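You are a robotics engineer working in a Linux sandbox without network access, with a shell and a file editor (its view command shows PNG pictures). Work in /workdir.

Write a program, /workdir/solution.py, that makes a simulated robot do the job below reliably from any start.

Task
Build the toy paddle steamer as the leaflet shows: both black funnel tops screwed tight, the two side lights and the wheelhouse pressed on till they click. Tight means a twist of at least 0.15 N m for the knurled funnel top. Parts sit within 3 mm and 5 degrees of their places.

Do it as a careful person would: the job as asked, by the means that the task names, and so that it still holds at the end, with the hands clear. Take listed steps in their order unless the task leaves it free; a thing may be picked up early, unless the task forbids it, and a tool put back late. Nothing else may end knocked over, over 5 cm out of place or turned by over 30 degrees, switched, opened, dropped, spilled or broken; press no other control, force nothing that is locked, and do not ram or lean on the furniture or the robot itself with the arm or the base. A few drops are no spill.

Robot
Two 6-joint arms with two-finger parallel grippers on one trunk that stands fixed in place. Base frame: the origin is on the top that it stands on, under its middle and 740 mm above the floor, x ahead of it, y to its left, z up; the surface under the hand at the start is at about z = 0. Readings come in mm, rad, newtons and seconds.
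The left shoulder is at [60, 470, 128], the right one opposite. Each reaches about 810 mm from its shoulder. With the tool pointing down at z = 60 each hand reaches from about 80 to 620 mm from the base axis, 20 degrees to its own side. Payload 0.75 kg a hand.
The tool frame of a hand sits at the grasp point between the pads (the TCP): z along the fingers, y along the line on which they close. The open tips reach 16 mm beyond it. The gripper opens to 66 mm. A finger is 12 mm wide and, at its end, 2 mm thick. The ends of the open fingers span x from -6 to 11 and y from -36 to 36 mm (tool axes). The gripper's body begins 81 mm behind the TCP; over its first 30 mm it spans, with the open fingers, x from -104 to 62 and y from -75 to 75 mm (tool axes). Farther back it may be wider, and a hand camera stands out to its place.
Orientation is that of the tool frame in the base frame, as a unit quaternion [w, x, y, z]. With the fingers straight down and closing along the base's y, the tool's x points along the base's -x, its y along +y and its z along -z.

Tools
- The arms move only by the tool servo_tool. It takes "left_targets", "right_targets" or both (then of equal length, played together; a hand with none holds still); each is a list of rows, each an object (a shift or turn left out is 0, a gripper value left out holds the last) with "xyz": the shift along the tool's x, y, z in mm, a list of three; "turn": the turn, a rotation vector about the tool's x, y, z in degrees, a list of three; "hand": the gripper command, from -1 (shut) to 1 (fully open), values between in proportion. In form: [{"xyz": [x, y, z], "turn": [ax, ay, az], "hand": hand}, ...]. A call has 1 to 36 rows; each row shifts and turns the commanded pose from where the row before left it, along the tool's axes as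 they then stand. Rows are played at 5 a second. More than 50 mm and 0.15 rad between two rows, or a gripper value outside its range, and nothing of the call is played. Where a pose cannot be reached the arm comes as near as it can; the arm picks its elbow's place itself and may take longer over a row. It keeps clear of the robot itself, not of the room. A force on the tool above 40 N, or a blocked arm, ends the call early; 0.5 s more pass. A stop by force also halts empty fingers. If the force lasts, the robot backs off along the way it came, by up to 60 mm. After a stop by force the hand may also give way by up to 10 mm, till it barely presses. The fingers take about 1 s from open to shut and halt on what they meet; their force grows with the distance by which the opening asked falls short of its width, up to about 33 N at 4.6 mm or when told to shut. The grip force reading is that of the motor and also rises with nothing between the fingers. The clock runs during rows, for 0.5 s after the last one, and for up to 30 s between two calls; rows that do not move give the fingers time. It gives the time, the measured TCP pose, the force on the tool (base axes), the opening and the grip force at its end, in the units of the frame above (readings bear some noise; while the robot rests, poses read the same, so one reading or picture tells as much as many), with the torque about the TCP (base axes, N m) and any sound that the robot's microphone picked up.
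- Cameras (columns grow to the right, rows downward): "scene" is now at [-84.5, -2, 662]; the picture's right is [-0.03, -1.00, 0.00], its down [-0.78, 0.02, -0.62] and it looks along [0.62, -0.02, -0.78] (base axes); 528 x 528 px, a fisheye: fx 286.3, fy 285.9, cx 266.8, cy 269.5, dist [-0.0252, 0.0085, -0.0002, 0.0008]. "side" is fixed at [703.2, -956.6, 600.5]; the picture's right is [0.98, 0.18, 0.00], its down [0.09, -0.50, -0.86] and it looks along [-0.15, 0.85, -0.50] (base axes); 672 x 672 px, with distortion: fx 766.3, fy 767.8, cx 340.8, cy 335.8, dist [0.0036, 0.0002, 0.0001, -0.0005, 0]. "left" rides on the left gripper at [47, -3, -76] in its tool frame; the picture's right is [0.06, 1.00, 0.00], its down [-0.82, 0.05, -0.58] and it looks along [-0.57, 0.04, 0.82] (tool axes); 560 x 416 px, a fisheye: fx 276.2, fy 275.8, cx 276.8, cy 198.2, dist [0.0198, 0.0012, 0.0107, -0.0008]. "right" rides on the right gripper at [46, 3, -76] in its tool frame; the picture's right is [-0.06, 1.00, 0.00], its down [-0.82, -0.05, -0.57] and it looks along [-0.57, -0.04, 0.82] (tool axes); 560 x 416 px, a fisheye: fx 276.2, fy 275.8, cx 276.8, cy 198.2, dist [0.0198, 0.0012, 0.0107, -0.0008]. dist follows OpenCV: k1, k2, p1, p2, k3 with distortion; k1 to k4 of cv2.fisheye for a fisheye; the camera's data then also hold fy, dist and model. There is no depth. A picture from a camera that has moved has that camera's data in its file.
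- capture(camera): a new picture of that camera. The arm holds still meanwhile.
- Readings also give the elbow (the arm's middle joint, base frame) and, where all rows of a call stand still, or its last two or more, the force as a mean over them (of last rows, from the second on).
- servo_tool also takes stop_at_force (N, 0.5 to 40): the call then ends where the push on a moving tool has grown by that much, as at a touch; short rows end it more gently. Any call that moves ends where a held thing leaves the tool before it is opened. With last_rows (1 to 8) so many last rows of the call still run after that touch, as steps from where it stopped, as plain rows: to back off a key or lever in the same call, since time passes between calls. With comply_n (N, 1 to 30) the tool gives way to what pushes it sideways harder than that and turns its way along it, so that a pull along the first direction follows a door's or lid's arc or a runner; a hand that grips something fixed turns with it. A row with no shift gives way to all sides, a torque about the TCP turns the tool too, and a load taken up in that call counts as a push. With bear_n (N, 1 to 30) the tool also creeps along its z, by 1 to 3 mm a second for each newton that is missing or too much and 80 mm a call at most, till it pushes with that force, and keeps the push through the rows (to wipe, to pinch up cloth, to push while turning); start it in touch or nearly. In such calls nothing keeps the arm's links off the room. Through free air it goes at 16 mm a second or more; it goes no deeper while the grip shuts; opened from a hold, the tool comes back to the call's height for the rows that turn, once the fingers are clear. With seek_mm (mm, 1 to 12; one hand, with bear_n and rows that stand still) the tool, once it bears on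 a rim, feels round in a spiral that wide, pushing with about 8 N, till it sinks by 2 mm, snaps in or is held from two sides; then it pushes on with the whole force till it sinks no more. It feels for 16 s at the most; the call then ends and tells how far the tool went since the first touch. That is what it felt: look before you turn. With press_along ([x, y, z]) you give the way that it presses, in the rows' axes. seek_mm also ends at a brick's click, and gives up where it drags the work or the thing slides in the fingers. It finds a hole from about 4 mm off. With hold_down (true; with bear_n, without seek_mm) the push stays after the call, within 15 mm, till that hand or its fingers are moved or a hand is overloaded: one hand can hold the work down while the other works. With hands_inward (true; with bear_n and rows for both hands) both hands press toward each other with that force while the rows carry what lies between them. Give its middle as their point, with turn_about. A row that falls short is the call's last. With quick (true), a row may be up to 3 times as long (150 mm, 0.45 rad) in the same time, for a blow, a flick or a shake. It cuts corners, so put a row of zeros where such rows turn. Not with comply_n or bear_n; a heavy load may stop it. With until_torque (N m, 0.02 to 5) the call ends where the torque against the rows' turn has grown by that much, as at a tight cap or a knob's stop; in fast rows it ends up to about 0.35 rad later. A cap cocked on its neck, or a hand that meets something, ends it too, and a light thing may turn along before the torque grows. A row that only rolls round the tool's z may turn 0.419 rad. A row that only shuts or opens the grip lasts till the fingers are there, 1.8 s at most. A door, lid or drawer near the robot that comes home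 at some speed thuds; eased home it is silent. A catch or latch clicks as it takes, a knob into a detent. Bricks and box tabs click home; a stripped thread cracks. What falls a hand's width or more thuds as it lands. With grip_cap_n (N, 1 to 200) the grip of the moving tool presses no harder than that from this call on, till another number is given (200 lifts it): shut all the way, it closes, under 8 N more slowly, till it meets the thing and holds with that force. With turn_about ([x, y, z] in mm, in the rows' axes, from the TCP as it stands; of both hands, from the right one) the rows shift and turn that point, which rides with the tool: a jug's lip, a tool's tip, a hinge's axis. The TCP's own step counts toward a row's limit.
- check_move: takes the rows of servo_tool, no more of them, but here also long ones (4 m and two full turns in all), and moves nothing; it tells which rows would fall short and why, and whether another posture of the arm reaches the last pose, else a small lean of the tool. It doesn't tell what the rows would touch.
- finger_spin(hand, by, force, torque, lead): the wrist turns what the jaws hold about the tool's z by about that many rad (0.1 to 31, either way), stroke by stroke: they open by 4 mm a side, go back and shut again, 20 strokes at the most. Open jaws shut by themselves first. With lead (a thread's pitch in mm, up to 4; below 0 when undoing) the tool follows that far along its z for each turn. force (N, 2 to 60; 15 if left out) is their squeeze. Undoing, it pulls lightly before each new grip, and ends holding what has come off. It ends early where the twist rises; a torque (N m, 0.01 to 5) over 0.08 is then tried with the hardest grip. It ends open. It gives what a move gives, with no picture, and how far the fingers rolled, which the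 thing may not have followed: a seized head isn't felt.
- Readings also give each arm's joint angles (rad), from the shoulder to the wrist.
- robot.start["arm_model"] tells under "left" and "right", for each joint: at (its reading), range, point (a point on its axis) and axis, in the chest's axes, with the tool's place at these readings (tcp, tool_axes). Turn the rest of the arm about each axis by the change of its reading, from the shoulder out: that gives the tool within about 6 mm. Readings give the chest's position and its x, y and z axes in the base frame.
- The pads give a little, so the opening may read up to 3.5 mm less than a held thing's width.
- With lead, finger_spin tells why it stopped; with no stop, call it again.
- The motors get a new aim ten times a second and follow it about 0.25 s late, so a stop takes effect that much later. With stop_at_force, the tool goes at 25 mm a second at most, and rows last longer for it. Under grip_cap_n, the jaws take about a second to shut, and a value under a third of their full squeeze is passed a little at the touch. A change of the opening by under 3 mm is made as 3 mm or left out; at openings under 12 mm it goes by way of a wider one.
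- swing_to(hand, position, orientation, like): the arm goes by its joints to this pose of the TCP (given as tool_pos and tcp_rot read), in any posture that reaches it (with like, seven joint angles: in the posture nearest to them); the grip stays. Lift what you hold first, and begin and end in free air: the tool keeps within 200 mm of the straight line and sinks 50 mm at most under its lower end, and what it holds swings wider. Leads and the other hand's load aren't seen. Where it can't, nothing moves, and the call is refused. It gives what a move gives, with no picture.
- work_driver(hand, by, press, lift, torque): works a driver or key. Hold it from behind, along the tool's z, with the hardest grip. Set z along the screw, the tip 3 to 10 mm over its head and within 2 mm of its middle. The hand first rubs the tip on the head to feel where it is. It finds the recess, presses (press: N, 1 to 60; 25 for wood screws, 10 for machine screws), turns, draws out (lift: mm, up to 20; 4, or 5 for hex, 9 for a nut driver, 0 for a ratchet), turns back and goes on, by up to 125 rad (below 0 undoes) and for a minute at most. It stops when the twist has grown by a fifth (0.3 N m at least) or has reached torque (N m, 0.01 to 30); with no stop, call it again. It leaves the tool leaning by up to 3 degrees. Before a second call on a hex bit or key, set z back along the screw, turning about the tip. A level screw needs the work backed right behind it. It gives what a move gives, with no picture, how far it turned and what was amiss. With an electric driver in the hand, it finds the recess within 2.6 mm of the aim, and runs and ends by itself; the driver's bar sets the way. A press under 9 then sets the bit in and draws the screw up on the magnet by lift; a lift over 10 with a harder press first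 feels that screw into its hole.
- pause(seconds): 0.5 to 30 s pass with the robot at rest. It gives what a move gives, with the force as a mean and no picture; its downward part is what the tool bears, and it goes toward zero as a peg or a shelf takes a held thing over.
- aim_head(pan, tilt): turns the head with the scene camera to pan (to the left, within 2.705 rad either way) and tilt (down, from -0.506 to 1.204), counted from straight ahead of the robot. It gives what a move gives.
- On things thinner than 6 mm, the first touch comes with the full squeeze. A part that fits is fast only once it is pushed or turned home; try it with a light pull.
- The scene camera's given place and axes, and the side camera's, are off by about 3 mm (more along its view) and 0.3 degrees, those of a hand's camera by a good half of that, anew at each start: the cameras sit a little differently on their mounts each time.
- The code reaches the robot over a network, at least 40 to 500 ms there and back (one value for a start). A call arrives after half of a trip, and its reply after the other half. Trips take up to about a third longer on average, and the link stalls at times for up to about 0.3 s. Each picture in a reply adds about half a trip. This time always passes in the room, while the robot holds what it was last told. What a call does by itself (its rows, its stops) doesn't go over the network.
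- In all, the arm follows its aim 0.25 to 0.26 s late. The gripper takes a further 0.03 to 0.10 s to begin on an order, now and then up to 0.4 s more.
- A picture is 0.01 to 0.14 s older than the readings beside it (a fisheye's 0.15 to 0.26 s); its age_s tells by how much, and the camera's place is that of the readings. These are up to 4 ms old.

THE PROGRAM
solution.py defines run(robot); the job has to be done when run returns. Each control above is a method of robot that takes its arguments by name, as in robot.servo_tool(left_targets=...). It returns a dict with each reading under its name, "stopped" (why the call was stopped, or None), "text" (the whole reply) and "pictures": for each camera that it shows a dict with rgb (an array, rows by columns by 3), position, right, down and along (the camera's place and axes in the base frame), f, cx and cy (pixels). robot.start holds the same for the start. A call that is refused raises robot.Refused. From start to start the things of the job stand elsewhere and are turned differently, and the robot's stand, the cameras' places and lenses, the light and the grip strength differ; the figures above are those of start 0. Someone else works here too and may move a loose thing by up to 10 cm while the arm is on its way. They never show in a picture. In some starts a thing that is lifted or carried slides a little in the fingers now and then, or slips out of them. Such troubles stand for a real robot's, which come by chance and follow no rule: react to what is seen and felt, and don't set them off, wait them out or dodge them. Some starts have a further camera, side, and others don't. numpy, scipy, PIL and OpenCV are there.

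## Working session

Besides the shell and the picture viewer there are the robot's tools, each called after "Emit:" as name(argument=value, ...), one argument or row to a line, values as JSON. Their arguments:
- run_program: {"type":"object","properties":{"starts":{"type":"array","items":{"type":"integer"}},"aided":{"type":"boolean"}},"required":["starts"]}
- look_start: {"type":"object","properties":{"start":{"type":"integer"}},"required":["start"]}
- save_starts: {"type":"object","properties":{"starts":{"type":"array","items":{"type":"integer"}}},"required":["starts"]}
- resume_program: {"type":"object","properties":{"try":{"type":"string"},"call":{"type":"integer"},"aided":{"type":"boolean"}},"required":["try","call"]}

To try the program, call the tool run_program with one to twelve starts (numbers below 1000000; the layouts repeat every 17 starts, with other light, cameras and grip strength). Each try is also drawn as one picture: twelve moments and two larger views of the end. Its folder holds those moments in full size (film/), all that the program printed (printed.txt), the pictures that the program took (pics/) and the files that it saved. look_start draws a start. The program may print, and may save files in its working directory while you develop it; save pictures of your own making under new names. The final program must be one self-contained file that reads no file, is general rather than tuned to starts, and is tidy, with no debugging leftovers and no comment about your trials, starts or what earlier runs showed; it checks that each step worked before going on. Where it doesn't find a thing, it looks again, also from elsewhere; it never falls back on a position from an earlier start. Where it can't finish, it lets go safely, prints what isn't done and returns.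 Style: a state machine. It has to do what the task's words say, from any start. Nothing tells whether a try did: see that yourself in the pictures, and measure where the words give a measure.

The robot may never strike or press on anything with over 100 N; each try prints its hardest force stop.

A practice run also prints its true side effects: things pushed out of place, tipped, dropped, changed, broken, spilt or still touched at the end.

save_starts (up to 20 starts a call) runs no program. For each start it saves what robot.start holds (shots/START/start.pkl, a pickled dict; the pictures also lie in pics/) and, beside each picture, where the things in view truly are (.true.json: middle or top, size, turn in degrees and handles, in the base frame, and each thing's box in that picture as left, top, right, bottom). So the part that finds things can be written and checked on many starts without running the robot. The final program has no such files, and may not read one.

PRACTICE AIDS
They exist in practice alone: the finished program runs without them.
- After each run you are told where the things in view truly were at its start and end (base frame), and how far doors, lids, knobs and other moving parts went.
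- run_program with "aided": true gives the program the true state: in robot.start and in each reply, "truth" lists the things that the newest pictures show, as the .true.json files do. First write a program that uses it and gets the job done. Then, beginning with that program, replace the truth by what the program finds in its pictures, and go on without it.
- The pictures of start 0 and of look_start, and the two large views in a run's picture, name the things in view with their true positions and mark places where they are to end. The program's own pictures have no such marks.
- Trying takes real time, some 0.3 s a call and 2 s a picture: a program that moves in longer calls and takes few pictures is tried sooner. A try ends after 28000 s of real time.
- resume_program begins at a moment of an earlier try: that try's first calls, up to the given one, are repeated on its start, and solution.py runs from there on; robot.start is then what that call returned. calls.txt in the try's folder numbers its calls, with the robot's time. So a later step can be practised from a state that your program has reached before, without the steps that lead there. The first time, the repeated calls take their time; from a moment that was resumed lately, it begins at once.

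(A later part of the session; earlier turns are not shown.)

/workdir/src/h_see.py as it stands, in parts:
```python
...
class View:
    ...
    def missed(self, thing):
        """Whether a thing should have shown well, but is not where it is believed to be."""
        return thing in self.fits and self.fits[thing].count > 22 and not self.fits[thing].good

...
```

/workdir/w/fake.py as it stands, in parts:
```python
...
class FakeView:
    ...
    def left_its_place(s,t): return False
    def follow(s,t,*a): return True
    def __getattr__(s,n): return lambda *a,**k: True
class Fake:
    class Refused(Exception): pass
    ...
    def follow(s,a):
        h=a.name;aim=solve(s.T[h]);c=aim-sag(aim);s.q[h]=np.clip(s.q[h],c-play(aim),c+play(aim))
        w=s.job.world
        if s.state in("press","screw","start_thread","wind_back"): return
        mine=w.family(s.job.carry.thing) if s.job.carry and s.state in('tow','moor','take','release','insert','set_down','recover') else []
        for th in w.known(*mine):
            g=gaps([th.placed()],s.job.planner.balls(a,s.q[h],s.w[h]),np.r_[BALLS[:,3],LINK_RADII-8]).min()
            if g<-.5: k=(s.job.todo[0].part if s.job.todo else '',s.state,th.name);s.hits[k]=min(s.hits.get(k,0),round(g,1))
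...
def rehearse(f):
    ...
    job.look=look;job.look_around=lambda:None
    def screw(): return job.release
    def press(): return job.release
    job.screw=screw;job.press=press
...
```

```bash
cd /workdir/src; cat k_harbour.py; cat m_job.py
```

```text
# ---------------------------------------------------------------------------
# Where the hull should lie for the arms to work on it, and how to move it there
# ---------------------------------------------------------------------------

STATION_SPACING = np.array([12, 12, rad(6)])
TOWING_ERROR, LEAST_ROOM, BERTH_ROOM, ELBOW_ROOM = 6.0, 4.0, 9.0, 45.0
EMPTY_REACH, LADEN_REACH = 720.0, 650.0

# The hull is carried just off the table, or at a higher cost over the trays; with each
# height go the levels at which its way has to be free.
LOW, HIGH = 16.0, 60.0
MOVING_COSTS = {LOW: 2.5, HIGH: 8.0}
LEVELS = {LOW: (3, 16, 30), HIGH: (56, 72, 90, 130, 180)}


def footprint():
    """Points that cover the hull from above."""
    half = np.array([(-153, 0), (-153, 24), (-143, 42), (-88, 50), (80, 50), (117, 43), (140, 33), (165, 16), (175, 0)])
    side = np.vstack([np.linspace(a, b, 2 + int(norm(b - a) / 14)) for a, b in zip(half, half[1:])])
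    points = np.vstack([np.multiply(mirrored(side), scale) for scale in ((1, 1), (0.92, 0.6), (0.9, 0.2))])
    return np.pad(np.unique(points, axis=0), ((0, 0), (0, 1)))


FOOTPRINT = footprint()
EASEL_BACK = Shape(Block([(x, y, z) for x, z in ((0, 0), (188, 0), (44, 260)) for y in (-210, 210)], UNSEEN, spacing=30))


class Harbour:
    """The free space round the hull."""

    def __init__(self, world):
        self.world = world
        self.now = station(world.hull.pose())
        self.others = world.placed(*world.family(world.hull))
        xs, ys = np.arange(0.0, 900, 3), np.arange(-750.0, 751, 3)
        placed = self.others + [(EASEL_BACK, world.things["easel"].pose())] + [(FOOT, arm.shoulder) for arm in world.arms]
        self.free = {height: gaps(placed, np.stack(grid(xs, ys, levels), -1), 0).reshape(len(xs), len(ys), -1).min(2)
                     for height, levels in LEVELS.items()}

    def room(self, stations, height=LOW):
        free, rooms = self.free[height], []
        for part in np.array_split(stations, 1 + len(stations) // 5000):
            cells = np.rint((apply(station_poses(part), FOOTPRINT)[..., :2] + (0, 750)) / 3).astype(int)
            cells = np.clip(cells, 0, np.subtract(free.shape, 1))
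            rooms.append(free[cells[..., 0], cells[..., 1]].min(-1))
        return np.concatenate(rooms)

    def within_reach(self, arm, stations):
        """Whether an arm can carry the hull at each station; at full stretch, its friction would pass for a blow."""
        world = self.world
        nearest = min(norm(self.now[:2] - either.shoulder[:2, 3]) for either in world.arms)
        most = np.interp(len(world.family(world.hull)) - 1, (0, len(HULL_STEPS)), (EMPTY_REACH, LADEN_REACH))
        return np.linalg.norm(stations[:, :2] - arm.shoulder[:2, 3], axis=1) < max(most, nearest + 15)

    def hindrance(self, arm, points, leans, margins, sweep):
        """How much the furniture is in the way of an arm that reaches for each point, and of its hand's sweep."""
        _, first, back = np.unique(points[:, :2] // 20 @ (1000, 1), return_index=True, return_inverse=True)
        points, leans = points[first], leans[first]
        tools = pose(points) @ turn(2, heading(points - arm.shoulder[:3, 3])) @ turn(1, -leans) @ DOWN
        centres = np.concatenate([arm.link_centres(arm.angles(tools)), backed(tools, 110)[:, None, :3, 3]], 1)
        furniture = [thing.placed() for thing in self.world.known() if thing.kind in FURNITURE]
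        gap = gaps(furniture, centres, np.r_[LINK_RADII, sweep]).min(1)
        return np.clip(4 - (gap[back] - margins) / 3, 0, 14)

    def step_costs(self, stations, step):
        """About how hard a step is with the hull at each station, by how far the hand would have to lean."""
        world, thing, screwed = self.world, self.world.things[step.part], step.fastening == SCREWED
        pinch = (thing.kind.grips[thing.kind.dislikes.argmin()] @ pose((PAD_MIDDLE, 0, 13)))[:3, 3]
        seated = apply(inverse(world.hull.pose()) @ world.seat(step), pinch)
        points = apply(station_poses(stations), seated[None])[:, 0]
        wrist_height = seated[2] + max(step.slide + 12, HULL.hover) + 85
        upright_reach = np.sqrt(588 ** 2 - wrist_height ** 2) - 15 * screwed
        costs, margins = [], TOWING_ERROR * (stations != self.now).any(1)
        for arm in world.arms:
            out = points - arm.shoulder[:3, 3]
            reach = np.hypot(out[:, 0], out[:, 1])
            beyond = np.maximum(reach + margins - upright_reach, 0)
            share = np.abs(np.cos(heading(out) - stations[:, 2])) if thing.kind.large else 1
            cost = (beyond / {SCREWED: 5, PRESSED: 60}.get(step.fastening, 10 + 85 * share)) ** 2
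            cost += (np.maximum(290 - reach, 0) / 70) ** 2
            cost += self.hindrance(arm, points + 13 * UP, np.minimum(beyond / HAND, 1), margins, 125 if screwed else 80)
            foreign = thing.found and thing.pose()[1, 3] * arm.side < 0
            costs.append(cost + foreign * RESTAGING_COST * (10 if thing.kind is MAST else 2))
        return np.min(costs, 0)

    def costs(self, stations, steps):
        """The steps of the present stage count in full, the next one most."""
        stage = HULL_STEPS if steps[0] in HULL_STEPS else TOPSIDE_STEPS
        costs = [self.step_costs(stations, step) for step in steps]
        return 0.3 * costs[0] + sum(np.minimum(cost, 14) if step in stage else 0.15 * np.minimum(cost, 6)
                                    for step, cost in zip(steps, costs))

    def elbowing(self, stations, steps):
        """How much the hull at each station would be in the way of the hand that picks up the steps' parts."""
        parts = [self.world.things[step.part] for step in steps if (step in HULL_STEPS) == (steps[0] in HULL_STEPS)]
        cost = np.zeros(len(stations))
        for part in [part for part in parts if part.found and part.parent is None and not part.kind.large]:
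            x, y, _ = apply(inverse(station_poses(stations)), apply(part.pose(), part.kind.shape.centre)[None])[:, 0].T
            gap = np.hypot(np.maximum(np.abs(x) - 120, 0), y) - 50 - part.kind.shape.high[0]
            cost += np.clip((ELBOW_ROOM - gap) / 12, 0, 3) ** 2 / 3
        return cost

    def plan(self, planner, steps, stalled):
        """A grip on the hull, the poses to take it through and its berths, if a station is much better for the steps.

        A berth is the number of a pose under which the table is free. After a tow that has stalled,
        the dearer courses come first.
        """
        present = self.costs(self.now[None], steps)[0] + planner.restless * self.elbowing(self.now[None], steps[:1])[0]
        courses = [self.course(steps, arm, height) for arm in self.world.arms
                   for height, cost in MOVING_COSTS.items() if cost < present]
        for cost, course, height in sorted(courses, key=lambda option: option[0], reverse=stalled):
            carry, course = self.towing(planner, course, height) if cost < present else (None, None)
            if carry:
                room = self.room(course)
                poses = raised(station_poses(course), LOW if room[2:].min() > LEAST_ROOM else height)
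                return carry, poses, [0, *np.flatnonzero(room[1:] > BERTH_ROOM) + 1]
        return None, None, None

    def course(self, steps, arm, height):
        """The cost of the best station to which an arm can take the hull at a height, the way there, and the height."""
        spans = [np.arange(round((low - at) / spacing), round((high - at) / spacing) + 1) for at, spacing, low, high
                 in zip(self.now, STATION_SPACING, (min(250, self.now[0]), min(-360, self.now[1])),
                        (max(620, self.now[0]), max(360, self.now[1])))]
        cells = np.stack(grid(*spans, np.arange(60)), -1)
        stations = self.now + cells * STATION_SPACING
        room, berths = self.room(stations, height), self.room(stations)
        away = np.linalg.norm(np.c_[cells[:, :2], (cells[:, 2] + 30) % 60 - 30], axis=1)
        start = away.argmin()
        passable = (room > np.minimum(LEAST_ROOM, room[start] - 1 + 2 * away)) & self.within_reach(arm, stations)
        numbers = np.where(passable, np.arange(len(cells)), -1).reshape(len(spans[0]), len(spans[1]), 60)
        numbers = np.pad(numbers, ((1, 1), (1, 1), (0, 0)), constant_values=-1)
        toll = 1 + tightness(room) + (berths < LEAST_ROOM)
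        edges = []
        for move in np.stack(grid(*[(-1, 0, 1)] * 3), -1)[:13]:
            others = np.roll(numbers, move, (0, 1, 2))
            a, b = (v[(numbers >= 0) & (others >= 0)] for v in (numbers, others))
            edges.append((norm(move * STATION_SPACING * (1, 1, 450)) * (toll[a] + toll[b]) / 2, a, b))
        lengths, a, b = map(np.concatenate, zip(*edges))
        graph = coo_matrix((lengths, (a, b)), shape=(len(cells), len(cells)))
        ways, before = dijkstra(graph, directed=False, indices=start, return_predecessors=True)
        ends = np.flatnonzero((ways < np.inf) & (away >= 2) & (berths > BERTH_ROOM))
        if not ends.size:
            return np.inf, None, height
        costs = self.costs(stations[ends], steps) + self.elbowing(stations[ends], steps)
        costs += ways[ends] / 500 + tightness(berths[ends]) / 3
        route = [ends[costs.argmin()]]
        while route[-1] != start:
            route.append(before[route[-1]])
        course = stations[route[::-1]]
        course[:, 2] = np.unwrap(course[:, 2])
        for _ in range(6):
            smooth = (course[:-2] + 2 * course[1:-1] + course[2:]) / 4
            better = self.room(smooth, height) >= np.minimum(self.room(course[1:-1], height), 12)
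            course[1:-1][better] = smooth[better]
        return costs.min() + MOVING_COSTS[height], course, height

    def towing(self, planner, course, height):
        """The grip that can follow the course farthest, and the part of the course that it follows."""
        hull, best = self.world.hull, (BRUSHING_COST, None, None)
        left = np.arange(len(course))[::-1, None]
        berths = (self.room(course) > BERTH_ROOM) & (np.arange(len(course)) >= 2)
        for arm in self.world.arms:
            costs = planner.grip_costs(arm, hull, hull.pose(), SPARE_TO_TAKE, max(25, height))[0]
            able = np.flatnonzero(costs < BRUSHING_COST)
            tools, widths = station_poses(course)[:, None] @ HULL.grips[able], HULL.widths[able]
            along = planner.rate(arm, [raised(tools, height)], widths, SPARE_TO_LEAVE, self.others)
            along += (np.maximum(0.7 - arm.angles(raised(tools, height))[..., 2], 0) / 0.08) ** 2
            along[~self.within_reach(arm, course)] = np.inf
            leaving = planner.rate(arm, [tools, backed(tools, HULL.hover)], widths, SPARE_TO_LEAVE, self.others)
            totals = np.maximum(np.maximum.accumulate(along), leaving) + 7 * left / len(course) + 2 * (left > 0)
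            totals[~berths] = np.inf
            onward = np.full(len(costs), np.inf)
            onward[able] = totals.min(0)
            carry = Carry(arm, hull, costs[None], onward)
            if carry.cost < best[0]:
                best = carry.cost, carry, course[:1 + totals[:, (costs + onward)[able].argmin()].argmin()]
        return best[1:]


def tightness(room):
    return (np.maximum(16 - room, 0) / 4) ** 2


# ---------------------------------------------------------------------------
# The job: a state machine whose states are methods, each returning the next
# ---------------------------------------------------------------------------

HEAD_AIMS = [(0, 0.85), (0.45, 0.8), (-0.45, 0.8), (0, 1.1)]
MOST_TRIES, MOST_TOWS, MOST_STROKES, MOST_LOOKS, MOST_SETBACKS, MOST_LENIENCE = 10, 6, 9, 40, 40, 0.12
PITCH, STROKE, AXLE, MOST_SWING = 2.0, 2.6, np.array([0, 0, 10.0]), 0.2
PRESSES = (6, 11, 16, 20, 24, 28, 31)
PECKS = [(0, 0), (0, 0), (1.5, 0), (-1.5, 0), (0, 1.5), (0, -1.5)]


class Job:
    def __init__(self, robot):
        self.robot = robot
        self.world = World(robot.start)
        self.planner = Planner(self.world)
        self.drives = {arm: Drive(robot, self.world, arm) for arm in self.world.arms}
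        self.todo = list(STEPS)
        self.tries = self.tows = self.strokes = self.setbacks = 0
        self.carry = self.course = self.berths = self.lifted_from = self.hold = self.fit = None
        self.fast = self.stalled = False
        self.eyes = []

    def run(self, state):
        while state:
            try:
                state = state()
            except Setback:
                state = self.recover

    @property
    def step(self):
        return self.todo[0]

    @property
    def part(self):
        return self.world.things[self.step.part]

    @property
    def arm(self):
        return self.carry.arm

    @property
    def drive(self):
        return self.drives[self.arm]

    # Moving and looking

    def go(self, arm, goal, opening=None):
        """Takes an arm to a posture, after parking the other one."""
        if goal is not PARKED:
            self.park(self.world.other(arm))
        path = self.planner.path(arm, goal, max(arm.width, opening or 0))
        if path is None:
            raise NoPath("no free path")
        self.drives[arm].travel(path, opening)

    def park(self, arm):
        if norm(arm.q - PARKED) > 0.2:
            self.go(arm, PARKED)

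    def go_to(self, arm, T, opening=None):
        self.go(arm, arm.angles(T), opening)

    def look(self, arm):
        self.drives[arm].call("pause", seconds=0.5)
        view = self.world.view(arm.name, self.robot.capture(camera=arm.name)["pictures"][arm.name])
        view.take_stock(arm)
        return view

    def look_at(self, point, distance):
        """Looks at a point with an empty hand, from somewhere else than the last times."""
        arm, T = self.planner.viewpoint(point, distance, self.eyes)
        if arm is None:
            return None
        self.eyes.append((T @ arm.camera.local)[:3, 3])
        try:
            self.go_to(arm, T, FULL_OPENING)
        except Setback:
            return None
        return self.look(arm)

    def look_around(self):
        """Parks the arms, and looks from the head for the hull and the furniture."""
        world = self.world
        wanted = [thing for thing in world.things.values() if thing.kind in FURNITURE + (HULL,)]
        for arm in world.arms:
            self.park(arm)
        drive = self.drives[world.arms[0]]
        for pan, tilt in HEAD_AIMS:
            drive.call("aim_head", pan=pan, tilt=tilt)
            drive.call("pause", seconds=0.5)
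            view = world.view("scene", self.robot.capture(camera="scene")["pictures"]["scene"])
            view.follow_all(wanted)
            world.hull.found = view.saw(world.hull)
            view.discover(wanted)
            if not world.hull.found and world.hull.pose()[:3, 3].any():
                view.hunt(world.hull)
            if all(thing.found for thing in wanted):
                break

    def search(self, wanted):
< truncated lines 289-461 >
...    self.grasp()
        self.drive.heard, self.fast = "", False
        if part.rides_on(self.world.hull):
            return self.press if self.step.fastening == PRESSED else self.wind_back
        hold = inverse(arm.tool.pose()) @ part.pose()
        pinch = apply(hold @ self.carry.grip, TIP)
        part.put(arm.tool, pose((0, -pinch[1], 0)) @ hold @ self.carry.spin, sigmas((1, 0.4, 1), 0.025))
        arm.held, part.handled = part, True
        self.lifted_from, self.hold = arm.tool.pose(), None
        self.drive.slide(raised(self.lifted_from, rise))
        view = self.check_hold(1)
        if tray and view.left_its_place(tray):
            return self.put_back
        return self.set_down if self.carry.stops else self.insert

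    def put_back(self):
        """Leaves a part where it was, as its tray has come along with it."""
        self.tries += MOST_TRIES // 2
        self.world.doubt_trays()
        self.drive.slide(raised(self.lifted_from, -2), 3, free=False)
        self.part.put(None, self.part.pose(), sigmas(2, 0.03))
        self.let_go()
        return self.choose

    def bring(self, goals, rise, care=0):
        """Carries the held part to hang over one of its goals, and returns that goal's pose and tilt."""
        arm = self.arm
        for goal, tilt in self.planner.placings(arm, goals, rise, care):
            with suppress(NoPath):
                self.hold = arm.held.local
                self.go_to(arm, raised(goal @ tilt, rise) @ inverse(self.hold))
                return goal, tilt
        raise Setback("the part cannot be placed with this grip")

    def check_hold(self, doubt):
        """Looks at the held part, which may have slid down or swung round in the fingers."""
        arm, part = self.arm, self.arm.held
        if arm.width < self.carry.width - 6:
            raise Setback("the part has left the fingers")
        part.loosen(doubt * sigmas((0.3, 0.1, 0.3), (0.005, 0.03, 0.005)))
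        part.loosen(doubt * sigmas((0, 0, 0.6), (0, 0, 0.07 * (part.kind is MAST))), arm.tool.pose()[:3, :3].T)
        view = self.look(arm)
        if self.hold is not None and norm(difference(part.local, self.hold)[3:]) > MOST_SWING:
            raise Setback("the part has swung round since the move was planned")
        return view

    def let_go(self):
        """Stops pushing, opens the fingers and backs off."""
        arm = self.arm
        self.drive.push(arm.tool.pose()[:3, 3], 0)
        self.drive.fingers(opened(arm.width + 1.5, SPARE_TO_LEAVE))
        arm.held = None
        self.drive.slide(backed(arm.tool.pose(), self.carry.thing.kind.hover), 7)

    def set_down(self):
        """Sets the part down on the table, to take it again with a better grip."""
        arm, part = self.arm, self.part
        stops = self.carry.stops or [(stop, 0) for stop in self.planner.stops(part)]
        goal, tilt = self.bring([(stop, tilt, cost + extra) for stop, cost in stops
                                 for tilt, extra in part.kind.landings(stop)], 25)
        self.check_hold(1)
        tool = goal @ tilt @ inverse(part.local)
        with suppress(Setback):
            self.drive.slide(raised(tool, 5))
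            self.drive.settle(raised(tool, 5), 1.5, tries=2)
            self.drive.slide(raised(tool, -1.5), 3, free=False)
        part.put(None, goal, resting_sigmas(part.kind, goal, 3))
        self.let_go()
        self.look(arm)
        return self.choose

    def insert(self):
        """Lowers the part to its seat; where it lands on a rim, it is lifted and tried a little to one side."""
        drive, step = self.drive, self.step
        seat = self.world.seat(step)
        goals = [(raised(seat, drop), UPRIGHT, drop / 8) for drop in sorted({0, step.drop / 2, step.drop})]
        goal, _ = self.bring(goals, step.slide + 14, step.care)
        drop = goal[2, 3] - seat[2, 3]
        self.fit = inverse(seat) @ raised(goal, -drop)
        end = step.slide - 3 if step.fastening else drop
        rim = step.slide
        for number, peck in enumerate(PECKS):
            self.line_up(rim, peck, 0.3 if number else 1)
            if self.lower(rim, end):
                return {PRESSED: self.press, SCREWED: self.start_thread}.get(step.fastening, self.release)
            rim = min(self.height(), step.slide)
            drive.slide(raised(self.arm.tool.pose(), rim + 6 - self.height()), free=False)
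        raise Setback("the part does not go in")

    def tool_at(self, height):
        """The tool's pose with the held part so far above its seat."""
        return raised(self.world.seat(self.step) @ self.fit, height) @ inverse(self.part.local)

    def height(self):
        return self.part.pose()[2, 3] - self.world.seat(self.step)[2, 3]

    def find_boat(self):
        """Swings a large part aside for a look at the boat that it hides."""
        over = self.tool_at(self.step.slide + 14)
        self.drive.slide(over)
        self.drive.slide(self.planner.peek(self.arm, over), 12)
        seen = self.look(self.arm).saw_boat()
        self.drive.slide(over, 12)
        return seen

    def line_up(self, rim, peck, doubt):
        """Looks and corrects, till the part hangs just over the rim that it has to pass.

        A peck shifts it along the line of sight, where the camera tells least, and across it.
        """
        drive, hidden = self.drive, self.part.kind.large
        seen = hidden and (rim < self.step.slide - 6 or self.find_boat())
        for _ in range(4):
            seen = self.check_hold(doubt).saw_boat() or hidden and seen
            foot, doubt = self.part.local[:3, 3], 0.3
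            if not seen or drive.miss(self.tool_at(self.height()), foot) > 25:
                raise Setback("the boat is not where it was")
            if drive.miss(self.tool_at(rim + 6), foot) < 2.5:
                break
            drive.settle(self.tool_at(max(rim + 6, self.height() - 15)), 1.5, foot, 2)
            drive.settle(self.tool_at(rim + 6), 1.5, foot, 3)
        sight = heading((self.part.pose() - self.arm.camera.pose())[:3, 3])
        target = pose(apply(turn(2, sight), (*peck, 0))) @ self.tool_at(rim + 2.5)
        drive.slide(target)
        drive.settle(target, 0.5, foot)
        if drive.miss(target, foot) > 3:
            raise Setback("the hand does not get to the seat")

    def lower(self, rim, end):
        """Follows the part down to a height; False if it sticks on the way, or has only given in the fingers."""
        drive = self.drive
        home = end + np.clip((self.step.slide - end) / 3, 1.5, 3)
        wanted = max(rim - 5, end - 1.5)
        drive.slide(raised(self.arm.tool.pose(), wanted - self.height()), 3, free=False)
        while True:
            if self.height() > max(wanted + 3, end + 1.5):
                drive.push(self.part.pose()[:3, 3], 5)
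            if self.height() > max(wanted + 3, home) and not self.coax():
                return False
            if self.height() < home:
                self.check_hold(1)
                return self.height() < home + 2
            wanted = max(end - 1.5, self.height() - np.clip(10 * drive.give(), 6, 20))
            drive.slide(self.tool_at(wanted), 5, free=False)

    def coax(self):
        """Rubs the part about on the rim that it bears on, and tells whether it has sunk."""
        stuck = self.height()
        for aside in (0, 5, -5, -5, 5):
            self.drive.rub(self.part.pose()[:3, 3], aside)
            if self.height() < stuck - 1.5:
                break
        self.check_hold(1)
        return self.height() < stuck - 1.5

    def bear_down(self):
        """Leans on the part, harder and harder, till it clicks or the hand slides past it."""
        drive, part = self.drive, self.part
        home = raised(self.arm.tool.pose(), -self.height())
        with suppress(Setback):
            for force in PRESSES:
                off = (self.arm.tool.pose() - home)[:3, 3]
                if drive.clicked() or norm(off[:2]) > 5 or off[2] < -2.5:
                    break
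                drive.push(part.pose()[:3, 3], force)
        drive.push(part.pose()[:3, 3], 1)
        self.fast = drive.clicked()

    def press(self):
        """Presses the held part on till it clicks."""
        self.bear_down()
        return self.release

    def on_peg(self):
        off = (self.part.pose() - self.world.seat(self.step))[:3, 3]
        return self.step.fastening == PRESSED and norm(off[:2]) < 3 and off[2] < self.step.slide

    def thumb(self):
        """Presses a part that stands on its peg without having clicked, with the fingertips astride its crown."""
        arm, drive, part = self.arm, self.drive, self.part
        if self.look(arm).saw(part) and self.on_peg():
            axes = arm.tool.pose()[:3, :3]
            nail = TIP - (4 * np.clip(10 * axes[2, 0], -1, 1), 0, 0)
            tool = pose(apply(part.pose(), part.kind.shape.high * UP), axes) @ pose(-nail)
            drive.fingers(0.4 * self.carry.width)
            drive.slide(raised(tool, 8))
            drive.settle(raised(tool, 5), 0.8, nail)
            drive.slide(raised(tool, -2), 3, free=False)
            self.bear_down()
            drive.slide(backed(arm.tool.pose(), 25), 7)
        return self.verify

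    def start_thread(self):
        """Gives the top its first turn; from then on it is a part of the boat."""
        arm, drive, part = self.arm, self.drive, self.part
        drive.push(part.pose()[:3, 3], 5)
        drive.roll(np.clip(STROKE - arm.q[5], 0.1, 1))
        part.put(self.world.hull, raised(self.step.seat, self.height()), sigmas((0.3, 0.3, 1), 0.003))
        arm.held = None
        return self.wind_back

    def wind_back(self):
        """Opens the fingers, rolls back, and takes the top lightly about its middle."""
        arm, drive, part, hull = self.arm, self.drive, self.part, self.world.hull
        self.strokes += 1
        if self.strokes % MOST_STROKES == 0:
            raise Setback("the top does not get tight")
        drive.push(part.pose()[:3, 3], 0)
        drive.fingers(opened(self.carry.width, SPARE_TO_TAKE))
        drive.roll(-STROKE - 0.1 - arm.q[5])
        drive.roll(0.1)
        hull.loosen(sigmas((1.5, 1.5, 0), (0, 0, 0.02)))
        part.loosen(sigmas((0, 0, 0.7), 0))
        view = self.look(arm)
        target = pose(part.pose()[:3, 3] + 16 * UP) @ turn(2, heading(-arm.tool.pose()[:3, 0])) @ DOWN
        if not (view.saw(part) or view.saw_boat()) or drive.miss(target, AXLE) > 6:
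            raise Setback("the top is not between the fingers")
        drive.settle(target, 0.7, AXLE, 4)
        drive.fingers(0, LIGHT_GRIP)
        return self.screw

    def screw(self):
        """Turns the top down by one stroke, in short pieces near its seat, where the light grip slips."""
        arm, drive, part = self.arm, self.drive, self.part
        drive.push(part.pose()[:3, 3], 3)
        while arm.q[5] < STROKE - 0.2:
            angle = np.clip(min(2 * np.pi * (self.height() - 1.2) / PITCH, STROKE - arm.q[5]), 0.25, 1.3)
            if abs(arm.width + 1 - self.carry.width) > 3:
                raise Setback("the fingers are not on the top")
            if drive.roll(angle) > SNUG_TWIST:
                return self.tighten
            part.local = raised(part.local, -PITCH * angle / (2 * np.pi))
        return self.wind_back

    def tighten(self):
        """Grips the top hard, leans on it so that the boat stays put, and turns it till the twist is enough."""
        drive = self.drive
        drive.fingers(0)
        drive.push(self.part.pose()[:3, 3], 10)
        for _ in range(12):
            twist = drive.roll(0.025)
            if twist > TIGHT_TWIST:
                break
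        if twist < TIGHT_TWIST:
            return self.wind_back
        if self.height() > 2.5:
            raise Setback("the top binds above its seat")
        self.fast = True
        return self.release

    def release(self):
        """Lets go of the part at its seat."""
        step = self.step
        proud = step.fastening == PRESSED and not self.fast
        self.part.put(self.world.things[step.base], raised(step.seat, proud * step.slide / 2),
                      sigmas(0.3, 0.003) if self.fast else sigmas((1, 1, 3), (0.025, 0.025, 0.06)))
        self.world.hull.loosen(sigmas((2, 2, 0), (0, 0, 0.02)))
        self.let_go()
        return self.thumb if proud else self.verify

    def verify(self):
        """Looks whether the part sits right; if it is not even on its peg, it counts as a loose thing again."""
        world, part, step = self.world, self.part, self.step
        view = self.look(self.arm)
        for _ in range(3):
            shown = view and view.saw(part) and view.saw_boat(part)
            if self.fast if step.fastening else shown and world.seated(step):
                return self.tick_off
            part.loosen(sigmas((1, 1, 3), 0.03))
            view = self.look_at(apply(part.pose(), part.kind.shape.centre), 110 + 0.5 * part.kind.shape.radius)
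        part.found = bool(view and view.saw(part))
        if not (part.found and self.on_peg()):
            part.put(None, part.pose(), sigmas(2, 0.03))
        return self.choose

    def tick_off(self):
        """Counts the step as done, and the part as a part of the boat."""
        self.part.put(self.world.things[self.step.base], self.step.seat, sigmas((0.4, 0.4, 0.3), 0.004))
        self.todo.pop(0)
        self.tries = self.tows = self.strokes = 0
        self.eyes, self.planner.shunned = [], []
        return self.choose

    def recover(self):
        """Gets the hand clear after a setback; a part that it still holds is tried again, or else set down."""
        self.setbacks += 1
        if self.setbacks > MOST_SETBACKS:
            return self.finish
        self.world.doubt_trays()
        if self.carry is None:
            return self.choose
        world, arm, part = self.world, self.arm, self.arm.held
        if part and arm.width < self.carry.width - 6:
            part.put(None, part.pose(), 0)
            part.found, arm.held = False, None
        if arm.held is None:
            if arm.width < FULL_OPENING - 1:
                self.let_go()
            return self.choose
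        self.tries += 1
        self.drive.slide(raised(arm.tool.pose(), self.planner.rise(part)), 5)
        if not self.look(arm).saw_boat():
            self.look_around()
        return self.insert if not self.carry.stops and self.tries % 3 and world.hull.found else self.set_down

    def finish(self):
        """Sets down what is still held, takes the hands away, and tells what is left undone."""
        if self.carry and self.arm.held:
            with suppress(Setback):
                self.set_down()
        for arm in self.world.arms:
            with suppress(Setback):
                self.park(arm)
        if self.todo:
            print("Not done:", ", ".join(step.part for step in self.todo))


def run(robot):
    job = Job(robot)
    job.run(job.survey)
```

```bash
cd /workdir/src; sed -n 100,285p m_job.py
```

```text
                view.hunt(world.hull)
            if all(thing.found for thing in wanted):
                break

    def search(self, wanted):
        """Looks over the table, nearest first to where the things should be, till they are all found."""
        world = self.world
        x, y = grid(np.arange(230, 680, 110), np.arange(-680, 681, 170))
        spots = np.c_[x, y, np.full(len(x), 10.0)]
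        spots = spots[gaps([thing.placed() for thing in world.known() if thing.kind in (EASEL, BIN)], spots, 0) > 15]
        visited, looks, clues = np.zeros((0, 3)), dict.fromkeys(wanted, 0), []
        while len(visited) < MOST_LOOKS and not all(thing.found for thing in wanted):
            thing = min(wanted, key=lambda thing: (thing.found, looks[thing] // 4))
            thing.lenience = min(thing.lenience + 0.015, MOST_LENIENCE)
            looks[thing] += 1
            likely = world.likely_place(thing)
            choices = np.vstack([likely, spots])
            visits = (np.linalg.norm(choices[:, None] - visited, axis=2) < 50).sum(1)
            visited = np.vstack([visited, choices[(np.linalg.norm(choices - likely, axis=1) + 90 * visits ** 2).argmin()]])
            view = self.look_at(visited[-1], 170 + 0.8 * thing.kind.shape.radius)
            if view and thing.handled and not thing.found:
                clues = clues[-2:] + [Clue(view, thing)]
                if len(clues) > 1:
                    rummage(view, thing, clues)

    # States

    def survey(self):
        """Lifts the hands aside, and finds everything on the table."""
        for arm, drive in self.drives.items():
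            path = densely([arm.q, arm.q + 0.3 * LIFT, PARKED + 0.15 * LIFT, PARKED], 45)[1:]
            drive.travel(np.minimum(path, HIGHEST), FULL_OPENING)
            drive.fix_aim()
        self.look_around()
        if not self.world.things["easel"].found:
            return self.finish
        self.search([thing for thing in self.world.things.values() if thing.kind not in FURNITURE])
        return self.choose

    def choose(self):
        """Takes up the leaflet's next step, moving the hull first if it lies badly."""
        world = self.world
        if not self.todo or self.tries >= MOST_TRIES:
            return self.finish
        self.tries += 1
        self.planner.restless = np.clip(self.tries - 3, 0, 3)
        self.part.lenience = min(0.04 * (self.tries - 1), MOST_LENIENCE)
        if not world.hull.found:
            self.look_around()
        self.search([world.hull, self.part])
        if not (world.hull.found and self.part.found):
            return self.finish
        if self.tows < MOST_TOWS:
            self.carry, self.course, self.berths = Harbour(world).plan(self.planner, self.todo, self.stalled)
            if self.carry:
                return self.tow
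        return self.inspect

    def tow(self):
        """Lifts the hull and carries it along its course."""
        arm, drive, hull = self.arm, self.drive, self.world.hull
        self.tows, self.tries = self.tows + 1, self.tries - 1
        self.grasp()
        hull.put(arm.tool, inverse(arm.tool.pose()) @ hull.pose(), sigmas(1, 0.01))
        self.stalled = not self.stalled
        with suppress(Setback):
            drive.slide(raised(arm.tool.pose(), self.course[0, 2, 3]), 4)
            drive.settle(self.course[0] @ inverse(hull.local), 2, tries=2)
            self.steer(self.berths[-1])
            self.stalled = False
        return self.moor

    def progress(self):
        """The number of the pose on its course that the hull is nearest to."""
        off = (self.course - self.world.hull.pose())[:, :2] * (100, 0, 0, 1)
        return np.linalg.norm(off, axis=(1, 2)).argmin()

    def steer(self, berth):
        """Takes the hull along its course to hang over a berth."""
        arm, here = self.arm, self.progress()
        poses = self.course[here + 1:berth + 1] if berth > here else self.course[berth:here][::-1]
        if len(poses):
            self.drive.travel(densely([arm.q, *arm.angles(poses @ inverse(self.world.hull.local))], 14)[1:])

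    def land(self, berth):
        """Looks how the hull hangs in the fingers, and lowers it over a berth till it is just off the table."""
        hull, over = self.world.hull, self.course[berth]
        hull.loosen(sigmas(0.5, (0.01, 0.01, 0.02)), self.arm.tool.pose()[:3, :3].T)
        self.look(self.arm)
        for sink in np.linspace(0, over[2, 3] - 6, 3):
            self.drive.settle(raised(over, -sink) @ inverse(hull.local), 2, tries=2)

    def moor(self):
        """Sets the hull down at the nearest berth; where it lands on something, it is taken to another."""
        arm, drive, hull = self.arm, self.drive, self.world.hull
        for _ in range(3):
            berth = min(self.berths, key=lambda berth: abs(berth - self.progress()))
            with suppress(Setback):
                self.steer(berth)
                self.land(berth)
                break
            self.berths = [other for other in self.berths if abs(other - berth) > 2 or other == 0]
            with suppress(Setback):
                drive.slide(raised(arm.tool.pose(), self.course[0, 2, 3] - hull.pose()[2, 3]), 4)
        lowered = raised(arm.tool.pose(), -2 - hull.pose()[2, 3])
        hull.put(None, station_poses(station(hull.pose())), sigmas((6, 6, 0.3), (0.003, 0.003, 0.1)))
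        drive.slide(lowered, 3, free=False)
        self.let_go()
        self.look(arm)
        return self.choose

    def inspect(self):
        """Has a good look at the part, and plans how to carry it."""
        part = self.part
        view = self.look_at(apply(part.pose(), part.kind.shape.centre), 120 + 0.7 * part.kind.shape.radius)
        if view and part.found:
            view.reconsider(part)
        if not (view and view.saw(part)):
            part.found = part.found and self.tries % 3 != 0
            return self.choose
        if not self.step.fastening and view.saw_boat(part) and self.world.seated(self.step):
            return self.tick_off
        self.carry = self.planner.carry(self.step)
        if self.carry:
            return self.take
        seatable = any(self.planner.seat_costs(arm, self.step).min() < BRUSHING_COST for arm in self.world.arms)
        return self.rake if seatable and part.parent is None and part.kind is not MAST and self.tries > 1 else self.choose

    def rake(self):
        """Sweeps a part that no grip can get at out into the open, with the tips of the shut fingers."""
        part = self.part
        arm, start, sweep = self.planner.raking(part)
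        if arm is None:
            return self.choose
        drive, before = self.drives[arm], part.pose()
        self.go_to(arm, raised(start, 35), FULL_OPENING)
        missed = self.look(arm).missed(part)
        shift = (part.pose() - before)[:3, 3]
        if missed or norm(shift) > 12:
            return self.choose
        start = pose(shift) @ start
        drive.fingers(0)
        drive.settle(raised(start, 8), 1.2)
        drive.slide(raised(start, -1), 3, free=False)
        drive.slide(pose(sweep) @ raised(start, -1), 4, free=False)
        swept = pose(sweep - RUN_UP * unit(sweep)) @ part.pose()
        part.put(None, swept, resting_sigmas(part.kind, swept, 10))
        self.world.doubt_trays()
        drive.slide(raised(arm.tool.pose(), 35), 5, free=False)
        return self.choose

    def grasp(self):
        """Closes the hand on the thing to be carried, if it is still where it was."""
        arm, drive, carry, thing = self.arm, self.drive, self.carry, self.carry.thing
        planned = thing.pose() @ carry.grip
        self.go_to(arm, backed(planned, thing.kind.hover), FULL_OPENING)
        missed = self.look(arm).missed(thing)
        twist = difference(thing.pose() @ carry.grip, planned)
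        if missed or norm(twist[:3]) > 12 or norm(twist[3:]) > 0.2:
            raise Setback("the thing is not where it was")
        target = thing.pose() @ carry.grip
        drive.slide(backed(target, 18), opening=opened(carry.width, SPARE_TO_TAKE))
        drive.settle(backed(target, 18), 1.5)
        self.planner.shunned.append(target)
        drive.slide(target, 5)
        drive.settle(target, 0.9, tries=4)
        if drive.miss(target, TIP) > 3.5:
            raise Setback("the hand does not get to the thing")
        drive.fingers(0)
        if abs(arm.width + 1.3 - carry.width) > 2.2:
            raise Setback("the fingers did not close on the thing alone")
        self.planner.shunned.pop()

    def take(self):
        """Picks the part up; one that is on its peg or thread already is only gripped anew."""
        arm, part = self.arm, self.part
        rise, tray = self.planner.rise(part), self.world.tray_wall_under(part)
        self.grasp()
        self.drive.heard, self.fast = "", False
        if part.rides_on(self.world.hull):
            return self.press if self.step.fastening == PRESSED else self.wind_back
        hold = inverse(arm.tool.pose()) @ part.pose()
        pinch = apply(hold @ self.carry.grip, TIP)
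        part.put(arm.tool, pose((0, -pinch[1], 0)) @ hold @ self.carry.spin, sigmas((1, 0.4, 1), 0.025))
        arm.held, part.handled = part, True
        self.lifted_from, self.hold = arm.tool.pose(), None
```

```bash
cd /workdir/w; python - <<'E'
s=open('fake.py').read()
s=s.replace("    def follow(s,t,*a): return True\n","    def follow(s,t,*a): return True\n    def missed(s,t): return False\n",1)
open('fake.py','w').write(s)
E
cat > fk.sh <<'E'
#!/bin/bash
# fk.sh runs... : offline rehearsals on two cores
cd /workdir/w; printf '%s\n' "$@" | xargs -P2 -I{} sh -c 'python fake.py {} -v > fk_{}.txt 2>&1'
for r in "$@"; do grep "Not done" fk_$r.txt; tail -1 fk_$r.txt | cut -c1-1500; done
E
cat build.py; cat core.py; time ./fk.sh 039_start84 032_start81 039_start76 039_start69
```

```text
import glob,sys,base64
src=''.join(open(f).read() for f in sorted(glob.glob('/workdir/src/[a-z]_*.py')))
import os,pickle
def when(a):
    n=int(os.path.basename(a)[1:5]);f=open(os.path.dirname(a)+'/calls.pkl','rb');t=0
    while True:
        try: c=pickle.load(f)
        except EOFError: return t
        if c[0]>n: return t
        t=float(c[3].get('t',t))
args=sys.argv[1:]
if 'final' not in args:
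    src+=open('/workdir/w/dev.py').read()
    for a in args:
        if a.endswith('.pkl'): src+='\nRESUME = {**(RESUME or {}), %r: %r}\n'%(when(a),base64.b64encode(open(a,'rb').read()).decode())
        elif a.endswith('.py'): src+='\n'+open(a).read()
        else: src+='\ndef dev_stop(job, name):\n    return %s\n'%a
compile(src,'solution.py','exec');open('/workdir/solution.py','w').write(src);print(len(src.split('\n')),'lines')
import glob,os
for _f in sorted(glob.glob('/workdir/src/[a-z]_*.py'))+['/workdir/w/dev.py']:
    exec(compile(open(_f).read(),os.path.basename(_f),'exec'))
np.set_printoptions(precision=2,suppress=True,linewidth=200)
VERBOSE=[False]
def dlog(*a):
    if VERBOSE[0]: print(*a)
def load(f):
    return load_job(zlib.decompress(open(f,'rb').read()),None)[0]
def calls(run):
    out=[];f=open(run+'/calls.pkl','rb')
    while True:
        try: out.append(pickle.load(f))
        except EOFError: return out
import json
def picture_of(run,n):
    job,_,c,_=load_job(zlib.decompress(open(f'{run}/w{n:03d}.pkl','rb').read()),None)
    cs=[x for x in calls(run) if x[0]>c]
    cap=next(x for x in cs if x[1]=='capture');name=cap[2]['camera'];data=dict(cap[3]['pictures'][name])
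    for x in cs:
        if x is cap: break
        for a in job.world.arms: a.note(x[3])
    js=[f for f in sorted(glob.glob(f'{run}/pics/*_{name}.json')) if np.allclose(json.load(open(f))['position'],data['position'],atol=.06)]
    same=[x for x in calls(run) if x[1]=='capture' and x[2]['camera']==name and np.allclose(x[3]['pictures'][name]['position'],data['position'],atol=.06)]
    k=[x[0] for x in same].index(cap[0])
    data['rgb']=cv2.imread(js[k-len(same)][:-5]+'.png')[:,:,::-1].copy()
    return job,name,data
def replay(run,n,stock=True):
    run=run if run[0] in './' else '/workdir/runs/'+run
    job,name,data=picture_of(run,n)
    view=job.world.view(name,data)
    if stock: view.take_stock(next(a for a in job.world.arms if a.name==name))
    return job,view
Not done: green light, red light, deck, cabin, roof, aft funnel, fore funnel, aft top, fore top, wheelhouse, sailor, captain, life ring, mast
039_start84 t 608 looks 89 cpu 118 TR16(501,-213,-31|q0.71 r636) boiR2 padR1 s greR2 {('green light', 'thumb', 'green light'): np.float64(-6.8), ('green light', 'verify', 'hull'): np.float64(-7.5)}
Not done: green light, red light, deck, cabin, roof, aft funnel, fore funnel, aft top, fore top, wheelhouse, sailor, captain, life ring, mast
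032_start81 t 616 looks 87 cpu 127 TR16(509,-199,-3|q0.93 r577) boiR2 padR1 s s greR1 {('green light', 'thumb', 'green light'): np.float64(-6.5)}
Not done: green light, red light, deck, cabin, roof, aft funnel, fore funnel, aft top, fore top, wheelhouse, sailor, captain, life ring, mast
039_start76 t 704 looks 89 cpu 84 TL16(390,37,102|q0.87 r613) boiR2 padR2 s greL3 {('green light', 'thumb', 'green light'): np.float64(-7.3)}
Not done: green light, red light, deck, cabin, roof, aft funnel, fore funnel, aft top, fore top, wheelhouse, sailor, captain, life ring, mast
039_start69 t 735 looks 90 cpu 139 TR16(500,-36,89|q0.73 r647) TL16(452,36,59|q0.93 r650) boiR3 padR2 s s greL3 {('green light', 'thumb', 'green light'): np.float64(-6.0)}
real	4m26.881s
user	7m14.317s
sys	0m31.710s
```

```bash
cd /workdir/w; python - <<'E'
s=open('fake.py').read()
s=s.replace("def screw(): return job.release","def screw(): job.fast=True;return job.release").replace("def press(): return job.release","def press(): job.fast=True;return job.release")
open('fake.py','w').write(s)
E
time ./fk.sh 039_start84 032_start81
```

```text
039_start84 t 946 looks 135 cpu 139 TR16(501,-213,-31|q0.71 r636) boiR2 padR1 s greR2 s redR3 decR3 cabR2 rooR1 TR16(405,-81,89|q0.97 r564) TL60(285,315,23|q0.57 r628) afuL1 ffuL1 atoL1 ftoL1 wheL1 saiL2 capL2 lifL3 masL1 
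032_start81 t 1028 looks 148 cpu 170 TR16(509,-199,-3|q0.93 r577) boiR2 padR1 s s greR1 s s redR1 decR3 cabR2 rooR1 TR16(450,-8,117|q0.87 r611) TL60(463,-32,63|q0.80 r631) TL60(307,341,33|q0.62 r647) afuL1 ffuL1 atoL1 ftoL1 wheL1 saiL1 capL2 lifL4 masL1 
real	2m50.195s
user	4m49.187s
sys	0m17.633s
```

```bash
cd /workdir/w; python build.py "job.setbacks >= 12 or DEV['t'] > 2600"; mkdir -p ../old; cp -r ../src ../old/src_040; df -h /workdir | tail -1; ls ../runs | tail -3
```

```text
2953 lines
/dev/vda        252G  8.3G   73G  11% /
039_start75
039_start76
039_start84
```

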